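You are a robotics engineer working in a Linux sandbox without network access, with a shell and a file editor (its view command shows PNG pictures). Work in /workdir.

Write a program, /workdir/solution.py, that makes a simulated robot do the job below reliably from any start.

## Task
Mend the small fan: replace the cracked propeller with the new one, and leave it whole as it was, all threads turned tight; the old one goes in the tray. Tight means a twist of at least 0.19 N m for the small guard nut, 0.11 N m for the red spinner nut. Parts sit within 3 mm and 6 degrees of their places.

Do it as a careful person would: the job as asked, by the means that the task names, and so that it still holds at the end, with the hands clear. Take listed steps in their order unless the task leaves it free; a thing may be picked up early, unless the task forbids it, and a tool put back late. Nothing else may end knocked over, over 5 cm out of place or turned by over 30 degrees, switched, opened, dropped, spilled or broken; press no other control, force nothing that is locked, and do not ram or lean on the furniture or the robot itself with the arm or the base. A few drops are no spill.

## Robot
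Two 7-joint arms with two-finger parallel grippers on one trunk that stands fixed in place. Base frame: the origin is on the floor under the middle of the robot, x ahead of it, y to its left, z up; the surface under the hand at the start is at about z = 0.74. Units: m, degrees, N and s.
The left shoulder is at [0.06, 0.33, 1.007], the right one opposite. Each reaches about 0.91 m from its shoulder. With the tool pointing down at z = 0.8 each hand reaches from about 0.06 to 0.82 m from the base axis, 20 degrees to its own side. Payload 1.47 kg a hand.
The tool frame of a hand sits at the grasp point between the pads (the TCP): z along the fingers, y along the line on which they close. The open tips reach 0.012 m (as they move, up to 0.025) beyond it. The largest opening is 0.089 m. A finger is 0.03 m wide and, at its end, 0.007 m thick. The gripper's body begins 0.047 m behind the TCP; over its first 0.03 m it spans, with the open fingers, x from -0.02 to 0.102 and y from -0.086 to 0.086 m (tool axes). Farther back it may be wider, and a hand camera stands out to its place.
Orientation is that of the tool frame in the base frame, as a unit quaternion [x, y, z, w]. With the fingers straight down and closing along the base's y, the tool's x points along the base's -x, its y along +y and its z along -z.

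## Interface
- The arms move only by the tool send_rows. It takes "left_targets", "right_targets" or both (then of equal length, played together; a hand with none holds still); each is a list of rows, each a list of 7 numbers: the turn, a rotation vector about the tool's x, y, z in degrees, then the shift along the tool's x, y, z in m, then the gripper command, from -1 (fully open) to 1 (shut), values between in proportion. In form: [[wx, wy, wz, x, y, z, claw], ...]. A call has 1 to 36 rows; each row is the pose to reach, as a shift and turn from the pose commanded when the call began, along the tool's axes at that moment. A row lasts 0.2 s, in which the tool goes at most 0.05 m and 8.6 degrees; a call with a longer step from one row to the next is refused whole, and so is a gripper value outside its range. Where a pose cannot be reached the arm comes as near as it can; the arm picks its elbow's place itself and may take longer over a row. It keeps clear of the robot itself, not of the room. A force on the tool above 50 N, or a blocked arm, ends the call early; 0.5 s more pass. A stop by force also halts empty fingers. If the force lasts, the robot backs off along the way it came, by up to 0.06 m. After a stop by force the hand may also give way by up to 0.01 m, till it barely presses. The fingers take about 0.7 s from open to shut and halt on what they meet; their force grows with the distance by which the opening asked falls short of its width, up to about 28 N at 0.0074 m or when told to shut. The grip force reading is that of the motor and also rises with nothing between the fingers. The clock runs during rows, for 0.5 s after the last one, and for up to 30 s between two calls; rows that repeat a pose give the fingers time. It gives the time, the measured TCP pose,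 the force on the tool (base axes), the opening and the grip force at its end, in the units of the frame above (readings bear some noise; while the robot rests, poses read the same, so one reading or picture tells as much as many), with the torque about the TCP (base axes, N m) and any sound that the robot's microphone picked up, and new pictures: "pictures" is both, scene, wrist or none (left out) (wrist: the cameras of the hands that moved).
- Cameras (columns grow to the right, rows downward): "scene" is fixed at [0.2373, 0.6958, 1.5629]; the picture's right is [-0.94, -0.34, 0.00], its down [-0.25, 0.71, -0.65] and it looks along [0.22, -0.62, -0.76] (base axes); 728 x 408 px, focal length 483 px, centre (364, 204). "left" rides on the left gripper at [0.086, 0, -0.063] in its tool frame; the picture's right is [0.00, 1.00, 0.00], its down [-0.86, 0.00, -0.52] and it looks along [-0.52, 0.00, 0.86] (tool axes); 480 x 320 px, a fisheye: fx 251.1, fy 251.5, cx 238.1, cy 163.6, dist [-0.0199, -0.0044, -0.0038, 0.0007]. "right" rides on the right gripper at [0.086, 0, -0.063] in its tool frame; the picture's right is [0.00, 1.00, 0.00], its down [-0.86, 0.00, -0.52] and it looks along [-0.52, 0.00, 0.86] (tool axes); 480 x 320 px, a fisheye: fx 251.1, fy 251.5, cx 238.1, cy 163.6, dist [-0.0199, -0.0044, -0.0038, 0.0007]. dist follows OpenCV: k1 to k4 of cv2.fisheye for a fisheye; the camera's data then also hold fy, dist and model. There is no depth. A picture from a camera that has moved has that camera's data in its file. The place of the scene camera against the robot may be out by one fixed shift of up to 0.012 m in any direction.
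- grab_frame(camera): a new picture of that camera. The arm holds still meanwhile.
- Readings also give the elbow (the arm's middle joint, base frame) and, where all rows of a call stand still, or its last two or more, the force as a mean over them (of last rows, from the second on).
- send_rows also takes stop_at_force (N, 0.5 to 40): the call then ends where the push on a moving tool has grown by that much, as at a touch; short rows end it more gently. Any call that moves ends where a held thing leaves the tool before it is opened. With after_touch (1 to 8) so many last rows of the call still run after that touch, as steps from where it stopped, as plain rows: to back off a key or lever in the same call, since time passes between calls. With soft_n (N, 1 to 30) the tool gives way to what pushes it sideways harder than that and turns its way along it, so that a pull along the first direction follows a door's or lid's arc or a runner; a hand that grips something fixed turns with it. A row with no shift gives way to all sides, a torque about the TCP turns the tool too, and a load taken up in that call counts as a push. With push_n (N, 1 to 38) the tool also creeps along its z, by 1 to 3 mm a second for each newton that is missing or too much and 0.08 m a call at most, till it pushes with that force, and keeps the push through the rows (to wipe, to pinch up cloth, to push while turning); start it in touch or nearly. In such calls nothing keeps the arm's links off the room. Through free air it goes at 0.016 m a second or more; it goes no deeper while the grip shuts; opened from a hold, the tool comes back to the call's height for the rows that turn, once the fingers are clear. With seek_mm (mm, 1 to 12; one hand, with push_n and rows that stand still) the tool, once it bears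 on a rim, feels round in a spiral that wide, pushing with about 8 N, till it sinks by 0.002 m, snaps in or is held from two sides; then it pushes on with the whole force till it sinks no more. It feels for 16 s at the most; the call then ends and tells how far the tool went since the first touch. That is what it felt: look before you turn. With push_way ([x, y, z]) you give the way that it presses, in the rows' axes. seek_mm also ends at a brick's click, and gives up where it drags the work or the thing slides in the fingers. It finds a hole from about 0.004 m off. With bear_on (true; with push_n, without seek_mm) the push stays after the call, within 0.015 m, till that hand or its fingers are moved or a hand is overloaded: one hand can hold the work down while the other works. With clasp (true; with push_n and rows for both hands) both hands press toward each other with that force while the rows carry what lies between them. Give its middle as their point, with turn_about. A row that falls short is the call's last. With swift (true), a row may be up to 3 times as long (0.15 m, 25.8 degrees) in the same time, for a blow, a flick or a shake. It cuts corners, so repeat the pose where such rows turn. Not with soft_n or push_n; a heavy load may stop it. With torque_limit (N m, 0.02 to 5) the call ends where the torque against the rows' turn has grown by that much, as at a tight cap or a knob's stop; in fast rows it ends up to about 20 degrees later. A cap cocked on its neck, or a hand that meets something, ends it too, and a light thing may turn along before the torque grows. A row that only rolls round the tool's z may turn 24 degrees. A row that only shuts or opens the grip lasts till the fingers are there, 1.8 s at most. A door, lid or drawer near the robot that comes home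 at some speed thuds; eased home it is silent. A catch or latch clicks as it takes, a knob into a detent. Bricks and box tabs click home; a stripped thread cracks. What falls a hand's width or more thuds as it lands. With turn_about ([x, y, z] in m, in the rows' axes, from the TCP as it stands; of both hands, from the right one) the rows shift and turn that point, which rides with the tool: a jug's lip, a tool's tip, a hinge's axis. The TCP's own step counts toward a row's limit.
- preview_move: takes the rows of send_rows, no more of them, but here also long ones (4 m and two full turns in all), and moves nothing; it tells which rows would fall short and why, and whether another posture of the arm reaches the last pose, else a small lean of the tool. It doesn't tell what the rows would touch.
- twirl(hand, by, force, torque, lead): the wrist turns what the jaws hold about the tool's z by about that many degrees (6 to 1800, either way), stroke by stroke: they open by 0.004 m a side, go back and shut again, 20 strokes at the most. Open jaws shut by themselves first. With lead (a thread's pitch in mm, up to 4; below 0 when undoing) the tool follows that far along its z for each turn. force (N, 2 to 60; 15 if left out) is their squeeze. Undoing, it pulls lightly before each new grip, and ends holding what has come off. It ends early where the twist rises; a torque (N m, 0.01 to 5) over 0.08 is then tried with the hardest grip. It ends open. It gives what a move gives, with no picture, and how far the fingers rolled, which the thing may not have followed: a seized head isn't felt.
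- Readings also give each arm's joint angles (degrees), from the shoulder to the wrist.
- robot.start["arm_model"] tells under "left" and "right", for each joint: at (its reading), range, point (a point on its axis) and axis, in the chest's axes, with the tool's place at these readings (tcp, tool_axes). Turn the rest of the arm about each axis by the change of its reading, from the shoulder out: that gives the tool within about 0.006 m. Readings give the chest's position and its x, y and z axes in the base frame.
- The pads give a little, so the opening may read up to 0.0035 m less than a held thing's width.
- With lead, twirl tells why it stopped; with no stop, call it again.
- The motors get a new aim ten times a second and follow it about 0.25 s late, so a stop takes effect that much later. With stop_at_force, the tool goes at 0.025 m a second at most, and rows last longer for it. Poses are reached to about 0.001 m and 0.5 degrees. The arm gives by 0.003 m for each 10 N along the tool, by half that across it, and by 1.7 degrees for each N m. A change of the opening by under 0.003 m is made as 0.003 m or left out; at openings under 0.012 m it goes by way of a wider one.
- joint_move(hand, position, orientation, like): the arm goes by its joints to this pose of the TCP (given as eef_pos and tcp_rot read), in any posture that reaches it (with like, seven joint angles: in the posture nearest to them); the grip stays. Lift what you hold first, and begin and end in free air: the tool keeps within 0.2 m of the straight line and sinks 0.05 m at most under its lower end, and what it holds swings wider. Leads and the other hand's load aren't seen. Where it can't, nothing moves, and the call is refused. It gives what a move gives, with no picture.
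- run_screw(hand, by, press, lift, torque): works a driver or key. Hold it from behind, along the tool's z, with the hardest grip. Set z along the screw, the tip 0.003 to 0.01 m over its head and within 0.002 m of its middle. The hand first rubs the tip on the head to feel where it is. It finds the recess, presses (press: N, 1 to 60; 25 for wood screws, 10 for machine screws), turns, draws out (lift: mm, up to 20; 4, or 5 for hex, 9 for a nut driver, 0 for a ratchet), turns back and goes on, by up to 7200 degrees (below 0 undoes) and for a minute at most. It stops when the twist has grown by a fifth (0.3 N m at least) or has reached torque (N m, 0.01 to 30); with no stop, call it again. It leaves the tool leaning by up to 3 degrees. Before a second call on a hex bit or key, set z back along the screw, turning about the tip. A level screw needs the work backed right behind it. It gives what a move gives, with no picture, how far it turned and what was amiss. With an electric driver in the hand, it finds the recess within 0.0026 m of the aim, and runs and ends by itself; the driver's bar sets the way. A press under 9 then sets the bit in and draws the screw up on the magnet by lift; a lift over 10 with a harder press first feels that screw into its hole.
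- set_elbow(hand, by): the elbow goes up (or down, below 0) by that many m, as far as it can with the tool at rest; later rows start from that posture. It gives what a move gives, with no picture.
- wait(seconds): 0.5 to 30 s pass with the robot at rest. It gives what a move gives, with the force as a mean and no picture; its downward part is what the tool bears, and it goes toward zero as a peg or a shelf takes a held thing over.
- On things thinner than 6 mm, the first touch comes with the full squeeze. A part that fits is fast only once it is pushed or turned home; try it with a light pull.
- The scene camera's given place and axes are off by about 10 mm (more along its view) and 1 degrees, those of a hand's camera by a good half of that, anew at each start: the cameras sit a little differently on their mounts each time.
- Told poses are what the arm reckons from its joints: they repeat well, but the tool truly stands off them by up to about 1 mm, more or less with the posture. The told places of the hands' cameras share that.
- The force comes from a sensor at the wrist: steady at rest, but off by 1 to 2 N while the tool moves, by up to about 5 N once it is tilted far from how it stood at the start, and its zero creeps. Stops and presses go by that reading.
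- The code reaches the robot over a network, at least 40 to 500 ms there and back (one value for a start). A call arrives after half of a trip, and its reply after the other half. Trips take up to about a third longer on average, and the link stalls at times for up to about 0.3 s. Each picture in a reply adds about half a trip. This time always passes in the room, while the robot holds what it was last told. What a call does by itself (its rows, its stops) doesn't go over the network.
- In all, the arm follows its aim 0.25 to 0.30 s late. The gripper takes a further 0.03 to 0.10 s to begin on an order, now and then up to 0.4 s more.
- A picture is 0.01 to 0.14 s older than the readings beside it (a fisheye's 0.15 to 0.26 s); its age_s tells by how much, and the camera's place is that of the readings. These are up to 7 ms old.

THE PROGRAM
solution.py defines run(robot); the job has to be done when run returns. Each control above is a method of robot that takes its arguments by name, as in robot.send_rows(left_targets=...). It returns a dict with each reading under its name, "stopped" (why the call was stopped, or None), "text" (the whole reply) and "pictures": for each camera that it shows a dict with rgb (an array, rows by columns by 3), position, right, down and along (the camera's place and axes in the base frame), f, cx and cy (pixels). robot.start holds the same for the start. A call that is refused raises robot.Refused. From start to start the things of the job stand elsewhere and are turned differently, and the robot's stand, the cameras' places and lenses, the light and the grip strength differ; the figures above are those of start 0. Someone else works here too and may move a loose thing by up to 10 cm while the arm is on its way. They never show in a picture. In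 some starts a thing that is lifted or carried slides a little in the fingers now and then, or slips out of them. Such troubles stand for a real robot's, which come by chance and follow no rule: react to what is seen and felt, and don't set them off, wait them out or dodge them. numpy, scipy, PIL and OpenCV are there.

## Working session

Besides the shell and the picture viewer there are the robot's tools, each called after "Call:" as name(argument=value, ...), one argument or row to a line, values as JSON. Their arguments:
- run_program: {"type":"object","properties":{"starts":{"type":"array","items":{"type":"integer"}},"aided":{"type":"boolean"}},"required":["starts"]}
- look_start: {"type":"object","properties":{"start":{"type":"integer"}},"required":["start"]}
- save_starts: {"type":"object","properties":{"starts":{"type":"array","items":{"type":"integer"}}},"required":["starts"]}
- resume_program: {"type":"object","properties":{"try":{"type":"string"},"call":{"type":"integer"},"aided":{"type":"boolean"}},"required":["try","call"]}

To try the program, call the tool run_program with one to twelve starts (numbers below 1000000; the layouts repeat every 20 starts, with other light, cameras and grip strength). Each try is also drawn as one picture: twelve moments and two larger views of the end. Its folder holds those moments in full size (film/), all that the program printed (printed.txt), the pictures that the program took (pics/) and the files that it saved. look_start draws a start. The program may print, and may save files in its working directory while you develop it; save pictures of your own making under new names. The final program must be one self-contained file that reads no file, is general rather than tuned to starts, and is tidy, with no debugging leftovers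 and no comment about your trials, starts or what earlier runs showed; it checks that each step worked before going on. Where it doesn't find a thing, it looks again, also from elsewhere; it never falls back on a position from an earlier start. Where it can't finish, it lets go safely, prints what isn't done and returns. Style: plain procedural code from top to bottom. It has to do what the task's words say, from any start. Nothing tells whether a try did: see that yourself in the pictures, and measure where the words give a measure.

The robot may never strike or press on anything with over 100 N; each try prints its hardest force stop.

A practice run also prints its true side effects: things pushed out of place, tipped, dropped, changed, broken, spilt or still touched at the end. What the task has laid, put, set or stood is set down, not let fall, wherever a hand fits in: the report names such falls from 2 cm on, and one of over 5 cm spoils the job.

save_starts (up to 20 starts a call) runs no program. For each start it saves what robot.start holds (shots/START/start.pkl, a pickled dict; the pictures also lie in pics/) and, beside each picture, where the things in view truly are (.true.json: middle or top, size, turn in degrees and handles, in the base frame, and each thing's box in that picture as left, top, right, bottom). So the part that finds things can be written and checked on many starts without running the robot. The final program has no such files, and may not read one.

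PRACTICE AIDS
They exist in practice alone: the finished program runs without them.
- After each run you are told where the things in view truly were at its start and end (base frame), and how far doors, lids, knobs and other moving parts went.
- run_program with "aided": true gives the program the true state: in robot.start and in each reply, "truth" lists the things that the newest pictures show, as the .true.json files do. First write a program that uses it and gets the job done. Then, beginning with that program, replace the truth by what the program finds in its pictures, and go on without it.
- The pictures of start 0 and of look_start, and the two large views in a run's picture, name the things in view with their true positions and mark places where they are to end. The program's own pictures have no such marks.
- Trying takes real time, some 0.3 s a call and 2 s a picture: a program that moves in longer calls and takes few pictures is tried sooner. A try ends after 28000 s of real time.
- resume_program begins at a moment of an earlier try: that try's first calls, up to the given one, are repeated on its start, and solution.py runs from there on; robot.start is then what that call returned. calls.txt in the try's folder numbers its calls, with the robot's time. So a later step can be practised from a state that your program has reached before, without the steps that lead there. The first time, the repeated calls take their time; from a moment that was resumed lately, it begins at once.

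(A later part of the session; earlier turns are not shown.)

View /workdir/v.png

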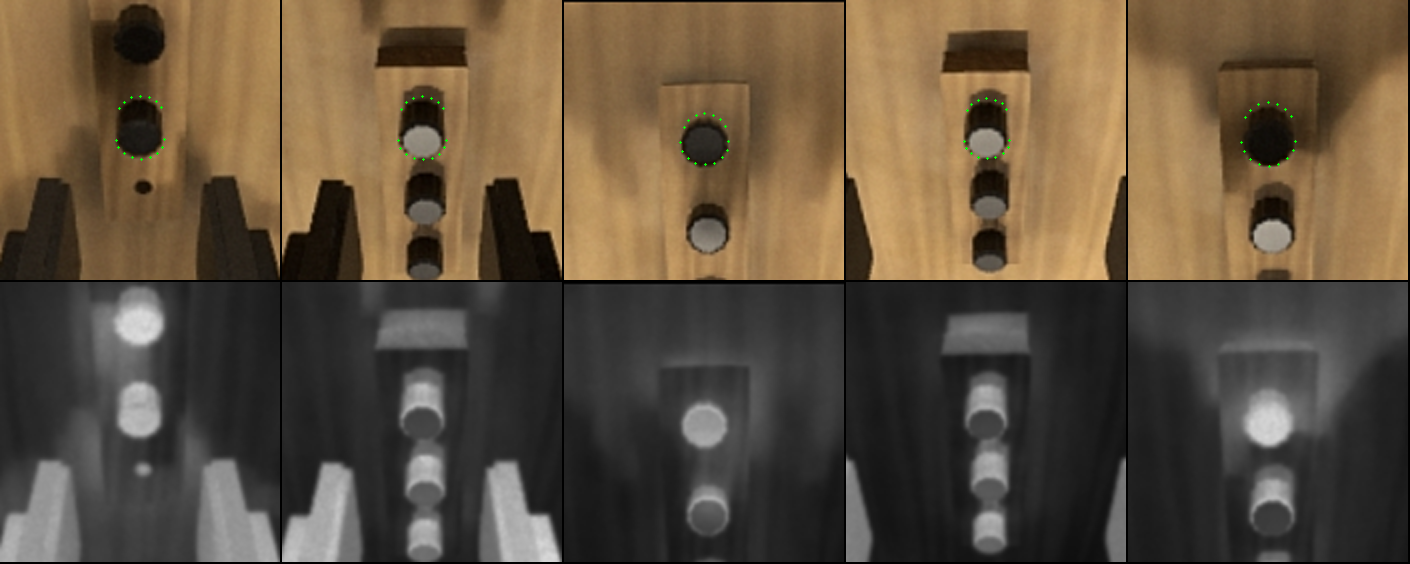

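```bash
cd /workdir; wc -l src/*.py; cat src/10_base.py src/20_vision.py
```

```text
  318 src/10_base.py
  135 src/20_vision.py
   83 src/30_find.py
  106 src/35_find2.py
  310 src/40_handle.py
  122 src/50_locate.py
  391 src/60_fallen.py
  212 src/80_run.py
   47 src/90_dev.py
 1724 total
"""Mend the small fan: swap the cracked propeller for the new one and leave it whole and tight.

Everything is located with the two wrist cameras. Heights are found and checked by touch.
Lengths are in m, angles in degrees; the heights of parts are counted from the table top.
"""
from contextlib import suppress
from functools import partial
from itertools import product

import cv2
import numpy as np
from scipy.ndimage import map_coordinates
from scipy.optimize import least_squares
from scipy.spatial.transform import Rotation

LEFT, RIGHT = 'left', 'right'
SIDE = {LEFT: 1, RIGHT: -1}
OTHER = {LEFT: RIGHT, RIGHT: LEFT}
SHOULDER = {LEFT: np.array([0.06, 0.33, 1.007]), RIGHT: np.array([0.06, -0.33, 1.007])}
FULL_OPENING = 0.089
TIP = 0.0256                # from the TCP to the tips of the nearly shut fingers
FINGER_HALF = 0.015         # half the width of a finger
MOST_SPAN = 0.636           # from the shoulder to the wrist, the arm nearly straight
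NOMINAL_TABLE = 0.74
CLEAR = 0.25                # height at which the TCP passes over the fan
HIGH = 0.31                 # height at which the arm may change its posture

# The fan's parts.
BADGE_RADIUS, BADGE_TOP = 0.014, 0.190      # green disc on the front guard's boss
GUARD_RADIUS = 0.120
PIN_CIRCLE, TAB_TOP, LUG_TOP = 0.127, 0.1345, 0.138
PIN_RADIUS, PIN_HEAD, PIN_SHANK = 0.0075, 0.014, 0.012
HOLE_RADIUS, HOLE_PITCH, BLOCK_TOP = 0.0033, 0.032, 0.016
SPINNER_HEIGHT, SPINNER_FOOT = 0.018, 0.151
HUB_HEIGHT, HUB_FOOT = 0.034, 0.117
BORE_RADIUS, SHAFT_TOP = 0.0036, 0.1635
GUARD_NUT_TOP = 0.109
TRAY_FLOOR, TRAY_RIM = 0.004, 0.030

WHITE = np.array([1.09, 1.02, 0.89])        # red, green and blue of a white part in usual indoor light

# How round things look: the colour measure in which they stand out, and rings of depth and radius.
BADGE_MARK = 'green', [(0, BADGE_RADIUS)]
BORE_MARK = 'dark', [(0, BORE_RADIUS)]
HOLE_MARK = 'dark', [(0, HOLE_RADIUS)]
PIN_MARK = 'black', [(0, PIN_RADIUS), (PIN_HEAD, PIN_RADIUS)]
SPINNER_MARK = 'red', [(0, 0.0108), (0.006, 0.0146), (SPINNER_HEIGHT, 0.0144)]

# How the fingers take them: the TCP's height `above` the top, the `opening` before and the `width` in the grip.
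# `twist` is the least that counts as tight, in N m. A thing that has fallen is searched for as far off as it may
# `roll`, between two `heights`, as a `patch` (colour measure, least and most width in pixels, usual strength)
# on a `ground` (colour measure, least value).
GUARD = dict(name='front guard', mark=BADGE_MARK, height=0.060, radius=0.137, above=0.0115, opening=0.050, width=0.040,
             roll=0.24, heights=(0.05, 0.23), patch=('pale', 9, 45, 0.6), ground=('pale', -0.2))
OVERTURNED_GUARD = dict(GUARD, heights=(0.013, 0.04), patch=('white', 15, 51, 1.0), ground=('warm', -1))
SPINNER = dict(name='spinner nut', mark=SPINNER_MARK, height=SPINNER_HEIGHT, radius=0.03, above=0.0098, opening=0.042,
               width=0.029, twist=0.11, roll=0.36, heights=(0.011, 0.19), patch=('red', 9, 41, 1.2), ground=('red', -0.3))
OLD_PROPELLER = dict(name='cracked propeller', mark=BORE_MARK, height=HUB_HEIGHT, radius=0.102, above=0.0135,
                     opening=0.056, width=0.0424, roll=0.2, heights=(0.03, 0.2), patch=('dark', 3, 13, 0.9),
                     ground=('warm', 0.35))
NEW_PROPELLER = dict(OLD_PROPELLER, name='new propeller', patch=('dark', 3, 13, 0.7), ground=('green', 0.25))
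GUARD_NUT = dict(name='guard nut', above=0.012, opening=0.062, width=0.049, twist=0.19)
PIN = dict(name='pin', mark=PIN_MARK, radius=0.03, opening=0.021, width=2 * PIN_RADIUS,
           roll=0.36, heights=(0.008, 0.026), patch=('black', 5, 27, 1.4), ground=('warm', 0.35))

state = {}


class Trouble(Exception):
    """A step did not work."""


class Slipped(Trouble):
    """A thing has left the fingers, or is not where they put it."""


# ---------------------------------------------------------------- geometry

def unit(angle):
    angle = np.radians(angle)
    return np.stack([np.cos(angle), np.sin(angle), np.zeros_like(angle)], -1)


def up(height):
    return np.array([0.0, 0.0, height])


def level(point, z):
    return np.array([point[0], point[1], z])


def apart(a, b):
    return np.linalg.norm((np.asarray(a) - b)[..., :2], axis=-1)


def bearing(vector):
    return np.degrees(np.arctan2(vector[..., 1], vector[..., 0]))


def wrap(angle, period=360):
    return (angle + period / 2) % period - period / 2


def spin(angle):
    return Rotation.from_euler('z', angle, degrees=True)


def down(facing, lean=0):
    """Fingers down, the camera on the side `facing`; with lean the fingers point to that side."""
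    return spin(facing + 180) * Rotation.from_quat([0, 1, 0, 0]) * Rotation.from_euler('y', lean, degrees=True)


def facing_of(rotation):
    return bearing(rotation.apply([0, 1, 0])) + 90


def outward(hand, point):
    return bearing(point - SHOULDER[hand])


def winding(hand, point, facing):
    """How far the wrist is wound from its stop, 0 to 360, with the camera on the side `facing`."""
    return (SIDE[hand] * (facing - outward(hand, point)) + 180) % 360


def facing_at(hand, point, wound):
    return outward(hand, point) + SIDE[hand] * (wound - 180)


def span(hand, point, rotation):
    along = rotation.apply([0, 0, 1])
    reach = point - 0.247 * along - SHOULDER[hand]
    across = reach - along * (reach @ along)
    return np.linalg.norm(reach - 0.076 * across / np.linalg.norm(across))


def within_reach(hand, point, rotation):
    """The rotation, tipped away from the shoulder as far as the arm's length asks for."""
    axis = unit(outward(hand, point) - 90)
    for tip in range(45):
        tipped = Rotation.from_rotvec(axis * tip, degrees=True) * rotation
        if span(hand, point, tipped) <= MOST_SPAN:
            break
    return tipped


# ---------------------------------------------------------------- motion

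def reading(hand, name):
    return np.array(state['now'][f'{hand}_{name}'], float)


def place(hand):
    return reading(hand, 'eef_pos')


def attitude(hand):
    return Rotation.from_quat(reading(hand, 'tcp_rot'))


def take_reply(reply):
    state['now'] = reply
    if 'left the tool' in reply['text']:
        raise Slipped('the held thing slipped out')
    return reply


def send(hand, rows, **options):
    """Play rows of turn and shift with the present gripper order; True if a guard ended them."""
    claw = 1 - 2 * state['opening'][hand] / FULL_OPENING
    rows = [[*map(float, row), claw] for row in rows]
    stopped = take_reply(state['robot'].send_rows(**{f'{hand}_targets': rows}, **options))['stopped']
    guarded = 'stop_at_force' in options or 'torque_limit' in options
    if stopped and not (guarded and ('asked' in stopped or 'blocked' in stopped)):
        raise Trouble(stopped)
    return bool(stopped)


def follow(hand, poses):
    """Play poses given in the base frame, with further rows put in where the tool turns too fast."""
    steps = [(place(hand), attitude(hand))]
    for point, rotation in poses:
        start, first = steps[-1]
        turn = (first.inv() * rotation).as_rotvec()
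        count = int(np.degrees(np.linalg.norm(turn)) / 7.9) + 1
        steps += [(start + (point - start) * part, first * Rotation.from_rotvec(turn * part))
                  for part in np.arange(1, count + 1) / count]
    for first in range(1, len(steps), 22):
        here, back = place(hand), attitude(hand).inv()
        send(hand, [[*(back * rotation).as_rotvec(degrees=True), *back.apply(point - here)]
                    for point, rotation in steps[first:first + 22]])


def wound_now(hand):
    wound = winding(hand, place(hand), facing_of(attitude(hand)))
    return wound + 360 * round((reading(hand, 'joint angles')[6] + 175 - wound) / 360)


def move(hand, *points, rotation=None, step=0.04, hold=0):
    """Go through the points; the tool turns on the longest leg, the way round that the wrist allows."""
    start, first = place(hand), attitude(hand)
    last = first if rotation is None else rotation
    facing = facing_of(first)
    turn = wrap(facing_of(last) - facing)
    if rotation is not None:
        wound = winding(hand, points[-1], facing_of(last))
        turn += SIDE[hand] * 360 * round((wound - wound_now(hand) - SIDE[hand] * turn) / 360)
    tilt = (first.inv() * spin(-turn) * last).as_rotvec(degrees=True)
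    legs = list(zip([start, *points], points))
    turning = int(np.argmax([apart(a, b) for a, b in legs]))
    poses = []
    for number, (a, b) in enumerate(legs):
        swing = np.hypot(turn, np.linalg.norm(tilt)) if number == turning else 0
        count = int(np.ceil(max(1, np.linalg.norm(b - a) / step, swing / 7.5)))
        for part in np.arange(1, count + 1) / count:
            done = np.clip(number - turning + part, 0, 1)
            point = a + (b - a) * part
            turned = spin(turn * done) * first * Rotation.from_rotvec(tilt * done, degrees=True)
            poses.append((point, within_reach(hand, point, turned)))
    follow(hand, poses + poses[-1:] * hold)


def reach(hand, point, rotation):
    """Go high over the point by the joints, which also puts the elbow back in its best place."""
    z = state['table'] + HIGH
    if place(hand)[2] < z - 0.01:
        move(hand, level(place(hand), z), step=0.048)
    over = level(point, max(z, point[2]))
    posture = [-SIDE[hand] * outward(hand, over), 20, 0, 90, 0, 80, winding(hand, over, facing_of(rotation)) - 180]
    rotation = within_reach(hand, over, rotation)
    for _ in range(2):
        try:
            take_reply(state['robot'].joint_move(hand=hand, position=over.tolist(), like=np.array(posture).tolist(),
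                                                 orientation=rotation.as_quat().tolist()))
            return
        except state['robot'].Refused:
            move(hand, over, rotation=rotation)


def travel(hand, point, rotation, height=CLEAR, step=0.04, hold=1):
    """Go to the point by way of the given height over the table."""
    here, z = place(hand), state['table'] + height
    over = level(point, max(z, point[2])) if apart(here, point) > 0.01 else point
    rise = [level(here, z)] if here[2] < z - 0.002 and apart(here, point) > 0.01 else []
    arrives = over[2] < point[2] + 0.002
    move(hand, *rise, over, rotation=rotation, step=step, hold=hold * arrives)
    if np.linalg.norm(place(hand) - over) > 0.005:
        reach(hand, point, rotation)
        arrives = False
    if not arrives:
        move(hand, point, rotation=rotation, step=step, hold=hold)


def shift(hand, *legs, step=0.01, **options):
    """Move along straight legs without turning; True if a guard ended the move."""
    steps = []
    for leg in legs:
        count = int(np.ceil(np.linalg.norm(leg) / step)) or 1
        steps += [attitude(hand).inv().apply(leg) / count] * count
    return any(send(hand, [[0, 0, 0, *to] for to in np.cumsum(steps[first:first + 36], 0)], **options)
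               for first in range(0, len(steps), 36))


def touch(hand, lowest, force=3.0, step=0.002):
    """Lower the TCP to `lowest` at most; True if it met something on the way."""
    return shift(hand, up(lowest - place(hand)[2]), step=step, stop_at_force=force)


def lower(hand, goal, beyond=0.0, force=3.0, step=0.002):
    """Feel down to the goal, and `beyond` it, correcting sideways on the way; True if it met something."""
    if place(hand)[2] > goal[2] + 0.008:
        way = goal + up(0.005) - place(hand)
        if shift(hand, level(way, -0.002), up(way[2] + 0.002), step=0.003, stop_at_force=force):
            return True
    way = goal - place(hand)
    return shift(hand, level(way, way[2] / 2), up(way[2] / 2 - beyond), step=step, stop_at_force=force)


def press(hand, force, lowest, stride=0.003):
    """Push straight down, giving way sideways, until the force or the height is reached or something snaps in.

    The hand then eases off without lifting. Returns whether there was a snap.
    """
    zero, back, aim = reading(hand, 'wrist_force'), attitude(hand).inv(), place(hand)
    snapped = False
    for _ in range(18):
        push = reading(hand, 'wrist_force') - zero
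        if snapped or place(hand)[2] < lowest or (push[2] > force and apart(push, 0) < 0.2 * force):
            break
        step = level(0.0003 * push, 0 if push[2] > force else -stride)
        aim += step
        blocked = send(hand, [[0, 0, 0, *back.apply(step)]] * 3, stop_at_force=30)
        snapped = 'snap' in state['now']['text']
        if blocked:
            break
    shift(hand, place(hand) - aim, step=0.004)
    return snapped


def set_fingers(hand, opening):
    state['opening'][hand] = opening
    send(hand, [[0] * 6])
    return float(reading(hand, 'opening'))


def rest(hand):
    """Take the hand aside, out of the other one's way."""
    aside = np.array([0.30, SIDE[hand] * 0.53, state['table'] + 0.35])
    if apart(place(hand), aside) > 0.03:
        reach(hand, aside, down(facing_at(hand, aside, np.clip(wound_now(hand), 60, 300))))


def work_with(hand):
    rest(OTHER[hand])
    state['hand'] = hand
    return hand


# ---------------------------------------------------------------- pictures

def look(hand):
    """A new picture from the hand's camera, with the colour measures that tell the parts apart."""
    return prepare(hand, state['robot'].grab_frame(camera=hand)['pictures'][hand])


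def prepare(hand, picture):
    colours = np.float32(picture['rgb'] * state['gains'][hand])
    red, green, blue = cv2.GaussianBlur(colours, (0, 0), 0.7).transpose(2, 0, 1)
    left, _, right = np.linalg.svd(np.array([picture['right'], picture['down'], picture['along']], float).T)
    total = red + green + blue + 20
    green, warm, dark = 3 * (green - red) / total, 3 * (red - blue) / total, -np.log(total)
    return dict(picture, hand=hand, axes=left @ right, green=green, red=-green, warm=warm, dark=dark,
                black=dark - warm, white=-dark - warm, pale=np.where(green < 0.43, green, -0.3))


def camera(picture, mount=None):
    mount = state['mount'][picture['hand']] if mount is None else mount
    return (picture['position'] + picture['axes'] @ mount[:3],
            picture['axes'] @ Rotation.from_rotvec(mount[3:]).as_matrix())


def project(picture, points, mount=None):
    eye, axes = camera(picture, mount)
    seen = (points - eye) @ axes
    aside = np.hypot(seen[..., 0], seen[..., 1]) + 1e-12
    angle = np.arctan2(aside, seen[..., 2])
    bent = angle * np.polyval([*picture['dist'][::-1], 1], np.minimum(angle, 1.2) ** 2) / aside
    return np.stack([picture['cx'] + picture['f'] * seen[..., 0] * bent,
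                     picture['cy'] + picture['fy'] * seen[..., 1] * bent], -1)


def sample(picture, measure, points, last_row=320):
    """The picture's measure where it shows these points; NaN outside the picture."""
    column, row = np.moveaxis(project(picture, points), -1, 0)
    values = map_coordinates(picture[measure], [row, column], order=1, cval=np.nan)
    inside = (np.hypot(column - picture['cx'], row - picture['cy']) < 250) & (row < last_row)
    return np.where(inside, values, np.nan)


def grid(middle, half, pitch):
    steps = np.arange(-half, half + pitch / 2, pitch)
    x, y = np.meshgrid(steps, steps, indexing='ij')
    return middle + np.stack([x, y, np.zeros_like(x)], -1)


def outline(picture, top, rings, count):
    """Points on the silhouette of an upright round thing, relative to its top, and their outward directions."""
    normals = unit(np.arange(count) * 360 / count)
    depths, radii = np.transpose(rings)
    eye = camera(picture)[0] - top
    shrink = eye[2] / (eye[2] + depths)
    ring = (np.outer(normals @ eye, 1 - shrink) + radii * shrink).argmax(1)
    return radii[ring, None] * normals - np.outer(depths[ring], up(1)), normals


def contrast(picture, mark, tops, band):
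    """For each possible top: by how much the mark's measure falls across nearly all of its silhouette."""
    measure, rings = mark
    rim, normals = outline(picture, tops.reshape(-1, 3).mean(0), rings, 16)
    points = tops[..., None, :] + rim
    fall = sample(picture, measure, points - band * normals) - sample(picture, measure, points + band * normals)
    return np.sort(np.nan_to_num(fall, nan=-1.0), -1)[..., 2:10].mean(-1)


def fit_round(picture, mark, top, band):
    """Fit the silhouette to the nearest edges: the top, the change of radius and the share of edges that agree."""
    measure, rings = mark
    steps = np.linspace(-band, band, 33)
    grown = 0.0
    for _ in range(3):
        rim, normals = outline(picture, top, rings, 48)
        profiles = sample(picture, measure, top + rim[:, None] + normals[:, None] * (grown + steps[:, None]))
        falls = np.nan_to_num(-np.gradient(profiles, axis=1))
        strongest = falls.max(1, keepdims=True)
        weights = np.clip(falls - 0.6 * strongest, 0, None) + 1e-12
        weights *= np.abs(steps - steps[falls.argmax(1), None]) < 0.5 * band
        edges = weights @ steps / weights.sum(1)
        design = np.column_stack([normals[:, :2], np.ones(len(normals))])
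        trust = np.clip(strongest[:, 0] / (np.median(strongest) + 1e-9), 0, 1)
        misses = np.zeros(len(normals))
        for _ in range(6):
            weight = trust / (1 + (misses / 0.0003) ** 2)
            change = np.linalg.lstsq(design * weight[:, None], edges * weight, rcond=None)[0]
            misses = design @ change - edges
        top = top + level(change, 0)
        grown += np.clip(change[2], -band / 2, band / 2)
    return top, grown, np.mean((np.abs(misses) < 0.0006) & (trust > 0.3))


def best_cell(cells, scores):
    return cells[np.unravel_index(scores.argmax(), scores.shape)]


def find_round(picture, mark, guess, half):
    """The top of a round thing within `half` of the guess, or None."""
    radius = np.max(mark[1], 0)[1]
    band = min(0.0025, 0.6 * radius)
    tops = grid(guess, half, max(0.6 * band, half / 70))
    scores = contrast(picture, mark, tops, band)
    if scores.max() < 0.1:
        return None
    top, grown, agreeing = fit_round(picture, mark, best_cell(tops, scores), band)
    pixel = np.linalg.norm(camera(picture)[0] - top) / picture['f']
    if agreeing < 0.45 or abs(grown) > 0.0003 + 0.15 * radius + 1.2 * pixel:
        return None
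    return top


def view_from(hand, point, rotation, offset, height=CLEAR):
    """Take a picture with the point at this offset in the tool's frame."""
    travel(hand, point - rotation.apply(offset), rotation, height, hold=2)
    return look(hand)


def sight(hand, mark, top, rotation, offset, half):
    """Look closely for a round thing, also from two other sides in case of glare: its top, or None, and the picture."""
    for aside in ([0, 0, 0], [0, 0.045, 0.06], [0, -0.045, 0.06]):
        picture = view_from(hand, top, rotation, np.add(offset, aside))
        seen = find_round(picture, mark, top, half)
        if seen is not None:
            break
    return seen, picture


def views_round(hand, point):
    """Pictures of the table round a point, from high up and from one side after another."""
    set_fingers(hand, FULL_OPENING)
    for wound, aside in ((180, 0.05), (80, 0.05), (280, 0.05), (180, -0.08), (40, 0.12), (320, 0.12)):
        facing = facing_at(hand, point, wound)
        reach(hand, point + aside * unit(facing), down(facing))
        yield look(hand)
```

```bash
cd /workdir; cat src/30_find.py src/35_find2.py
```

```text
# ---------------------------------------------------------------- finding things

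def badge_scores(picture, tops):
    """How much each place looks like the badge: a plain, pale green disc in a white ring."""
    circle = unit(np.arange(0, 360, 30))
    disc, ring = (tops[..., None, :] + radius * circle for radius in (0.008, BADGE_RADIUS + 0.004))
    white = (np.abs(sample(picture, 'green', ring) + 0.08) < 0.2) & (sample(picture, 'warm', ring) < 0.5)
    plain = np.ptp(sample(picture, 'pale', disc), axis=-1) < 0.15
    return contrast(picture, ('pale', BADGE_MARK[1]), tops, 0.004).clip(0) * white.mean(-1) ** 2 * plain


def find_fan(hand):
    """Roughly, the green badge on the front guard: the place on which two pictures agree."""
    z = state['table'] + BADGE_TOP
    tops = grid(np.array([0.52, -0.02, z]), 0.24, 0.003)
    pictures = [prepare(side, state['robot'].start['pictures'][side]) for side in (LEFT, RIGHT)]
    scores = [badge_scores(picture, tops) for picture in pictures]
    for x, y, wound in ((0.50, -0.12, 60), (0.48, 0.05, 45), (0.52, -0.10, 130), (0.40, -0.22, 40)):
        spot = np.array([x, y, z + 0.18])
        travel(hand, spot, down(facing_at(hand, spot, wound)), hold=2)
        scores.append(badge_scores(look(hand), tops))
        agreed = np.sort([cv2.dilate(score, np.ones((7, 7))) for score in scores], 0)[-2]
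        seen = np.where(agreed > 0.17, scores[-1], 0)
        if seen.max() > 0.17:
            return best_cell(tops, seen)
    raise Trouble('the fan was not found')


def balance_colours(hand, pictures, badge):
    """Take out the camera's colour cast, going by the white ring round the badge where that has no glare."""
    ring = badge + (BADGE_RADIUS + 0.003) * unit(np.arange(0, 360, 15))
    green, warm, dark = (np.array([sample(picture, measure, ring) for picture in pictures])
                         for measure in ('green', 'warm', 'dark'))
    matt = dark >= np.nanmedian(dark)
    green, warm = np.median(green[matt]), np.median(warm[matt])
    state['gains'][hand] *= WHITE / (1 + (warm - green) / 3 + np.array([0, green, -warm]))


def calibrate(hand, badge):
    """Work out how the hand's camera really sits, from views of the badge and one touch on it."""
    views = []

    def adjust(height=None):
        def misses(x):
            errors = [project(picture, x[6:], x[:6]) - pixel for picture, pixel in views]
            felt = (x[8] - badge[2]) / 0.02 if height is None else (x[8] - height) / 0.0001
            return np.r_[np.ravel(errors) / 0.4, x[:3] / 0.005, x[3:6] / 0.01, felt]
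        fit = least_squares(misses, np.r_[state['mount'][hand], badge], loss='soft_l1', f_scale=2, x_scale=0.001)
        state['mount'][hand] = fit.x[:6]
        return fit.x[6:], np.median(np.abs(fit.fun[:2 * len(views)])) * 0.4

    for wound, lean, offset in ((60, 0, [0, 0, 0.05]), (60, 0, [0.065, 0.06, 0.05]), (120, 0, [0.06, -0.06, 0.05]),
                                (180, 0, [0, 0, 0.05]), (180, 20, [0.06, 0, 0.12]), (240, 0, [0.06, 0.06, 0.05]),
                                (300, 0, [0.06, -0.06, 0.05]), (300, 0, [0, 0, 0.05])):
        rotation = down(facing_at(hand, badge, wound), lean)
        picture = view_from(hand, badge, rotation, offset, height=0.23)
        top = find_round(picture, BADGE_MARK, badge, 0.025)
        if top is not None:
            views.append((picture, project(picture, top)))
    if len(views) < 5:
        raise Trouble(f'the {hand} camera does not see the fan well enough')
    badge, _ = adjust()
    set_fingers(hand, 0)
    move(hand, badge + up(TIP + 0.012))
    if not touch(hand, badge[2] + TIP - 0.018):
        raise Trouble('the front guard was not felt where it was seen')
    height = place(hand)[2] - TIP
    shift(hand, up(0.04), step=0.02)
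    badge, _ = adjust(height)
    for number, (picture, pixel) in enumerate(views):
        top = find_round(picture, BADGE_MARK, badge, 0.004)
        if top is not None:
            views[number] = picture, project(picture, top)
    badge, error = adjust(height)
    if error > 1.5:
        raise Trouble(f'the views of the {hand} camera do not agree')
    state['fan'][hand] = badge - up(BADGE_TOP)
    state['table'] = badge[2] - BADGE_TOP
    pictures = [picture for picture, _ in views]
    balance_colours(hand, pictures, badge)
    return pictures


def table_view(picture, measure, cells):
    """The measure at the cells, leaving out the rows in which the fingers stand."""
    return sample(picture, measure, cells, last_row=205)


def largest_patch(mask):
    count, labels, stats, _ = cv2.connectedComponentsWithStats(mask.astype(np.uint8))
    return labels == 1 + stats[1:, cv2.CC_STAT_AREA].argmax() if count > 1 else mask


def room(pictures, cells):
    """For each cell, the distance to the nearest thing on the table, or to a little beyond its near edge."""
    seen = np.zeros(cells.shape[:2], bool)
    taken = np.zeros(cells.shape[:2], bool)
    for picture in pictures:
        green, warm, dark = (table_view(picture, measure, cells) for measure in ('green', 'warm', 'dark'))
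        wood = (green < -0.1) & (green > -0.5) & (warm > 0.3)
        if wood.sum() > 100:
            shade = np.nan_to_num(dark - np.median(dark[wood])).astype(np.float32)
            sharp = shade - cv2.morphologyEx(shade, cv2.MORPH_OPEN, np.ones((17, 17), np.uint8)) > 0.3
            sharp &= cv2.morphologyEx(cv2.medianBlur(shade, 3), cv2.MORPH_GRADIENT, np.ones((3, 3), np.uint8)) > 0.25
            other = (warm < np.median(warm[wood]) - 0.22) | (green < np.median(green[wood]) - 0.22)
            seen |= ~np.isnan(green)
            taken |= ~np.isnan(green) & (sharp | other)
    free = seen & (cv2.morphologyEx(taken.astype(np.uint8), cv2.MORPH_OPEN, np.ones((2, 2), np.uint8)) == 0)
    pitch = apart(cells[0, 0], cells[0, 1])
    edge = np.argmax(free.sum(1) > 0.7 * seen.sum(1) + 10)
    free[max(0, edge - round(0.016 / pitch)):edge + 2] = free[edge + 2]
    return cv2.distanceTransform(np.pad(free, 1).astype(np.uint8), cv2.DIST_L2, cv2.DIST_MASK_PRECISE)[1:-1, 1:-1] * pitch


def find_tray(picture, around):
    """The tray's middle, its turn and its half sides, or None."""
    cells = grid(level(around, state['table'] + TRAY_RIM), 0.36, 0.002)
    red = sample(picture, 'red', cells) > 0.5
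    patch = largest_patch(cv2.morphologyEx(red.astype(np.uint8), cv2.MORPH_OPEN, np.ones((3, 3), np.uint8)) > 0)
    if patch.sum() * 0.002 ** 2 < 0.02:
        return None
    middle, sides, turn = cv2.minAreaRect((cells[patch][:, :2] * 1000).astype(np.float32))
    if min(sides) < 210 or max(sides) > 280:
        return None
    return level(np.array(middle) / 1000, state['table']), turn, np.array(sides) / 2000


def find_block(picture, around):
    """The three holes of the pin block, or None."""
    cells = grid(level(around, state['table'] + BLOCK_TOP), 0.2, 0.0015)
    scores = contrast(picture, HOLE_MARK, cells, 0.003)
    peaks = (scores == cv2.dilate(scores, np.ones((7, 7)))) & (scores > 0.2)
    peaks &= sample(picture, 'warm', cells + [0.008, 0, 0]) > 0.3
    holes, scores = cells[peaks], scores[peaks]
    best, found = 0, None
    for middle, score in zip(holes, scores):
        ends = np.flatnonzero(np.abs(apart(holes, middle) - HOLE_PITCH) < 0.004)
        for a in ends:
            for b in ends:
                if apart((holes[a] + holes[b]) / 2, middle) < 0.002 and min(score, scores[a], scores[b]) > best:
                    best, found = min(score, scores[a], scores[b]), [holes[a], middle, holes[b]]
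    return found


def pin_bearings(pictures, fan):
    """Where the three black pins stand round the fan."""
    angles = np.arange(0, 120, 0.5)[:, None] + [0, 120, 240]
    tops = fan + PIN_CIRCLE * unit(angles) + up(TAB_TOP + PIN_HEAD)
    scores = np.zeros(len(angles))
    for picture in pictures:
        for pin in range(3):
            scores += contrast(picture, ('dark', [(0, PIN_RADIUS)]), tops[:, pin], 0.004).clip(0)
    return wrap(angles[scores.argmax(), 0], 120) + np.array([0, 120, 240])


def blade_turn(picture, measure, hub):
    """The direction of a propeller's blades, up to a third of a turn."""
    angles = np.arange(0, 360, 3.0)
    rings = hub + np.arange(0.045, 0.09, 0.005)[:, None, None] * unit(angles) - up(HUB_HEIGHT / 2)
    values = sample(picture, measure, rings)
    values = np.nan_to_num(values - np.nanmean(values))
    return np.degrees(np.angle((values * np.exp(3j * np.radians(angles))).sum())) / 3


def find_propeller(picture, around, half):
    """Roughly, the top of the new propeller's hub, or None."""
    cells = grid(level(around, state['table'] + HUB_HEIGHT / 2), half, 0.003)
    green = sample(picture, 'green', cells)
    patches = cv2.morphologyEx((green > 0.1).astype(np.uint8), cv2.MORPH_CLOSE, np.ones((3, 3), np.uint8))
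    count, labels = cv2.connectedComponents(patches)
    vivid = np.bincount(labels[green > 0.55], minlength=count + 1)[1:]
    if vivid.max() * 0.003 ** 2 < 0.002:
        return None
    middle = cells[labels == 1 + vivid.argmax()].mean(0)
    return level(middle, state['table'] + HUB_HEIGHT)


def tab_turn(picture, badge):
    """The direction of the front guard's tabs, up to a third of a turn, when it lies on the table."""
    angles = np.arange(0, 360, 0.25)
    rings = badge + np.array([0.1315, 0.133, 0.1345])[:, None, None] * unit(angles) - up(BADGE_TOP - TAB_TOP)
    white = -sample(picture, 'warm', rings).mean(0)
    white = np.nan_to_num(white - np.nanmedian(white)).reshape(3, -1).sum(0)
    wide = sum(np.roll(white, by) for by in range(-18, 19))
    near = wide.argmax() + np.arange(-32, 33)
    weights = np.clip(white.take(near, mode='wrap') / (wide.max() / 37) - 0.3, 0, 0.4)
    return weights @ near / weights.sum() * 0.25
```

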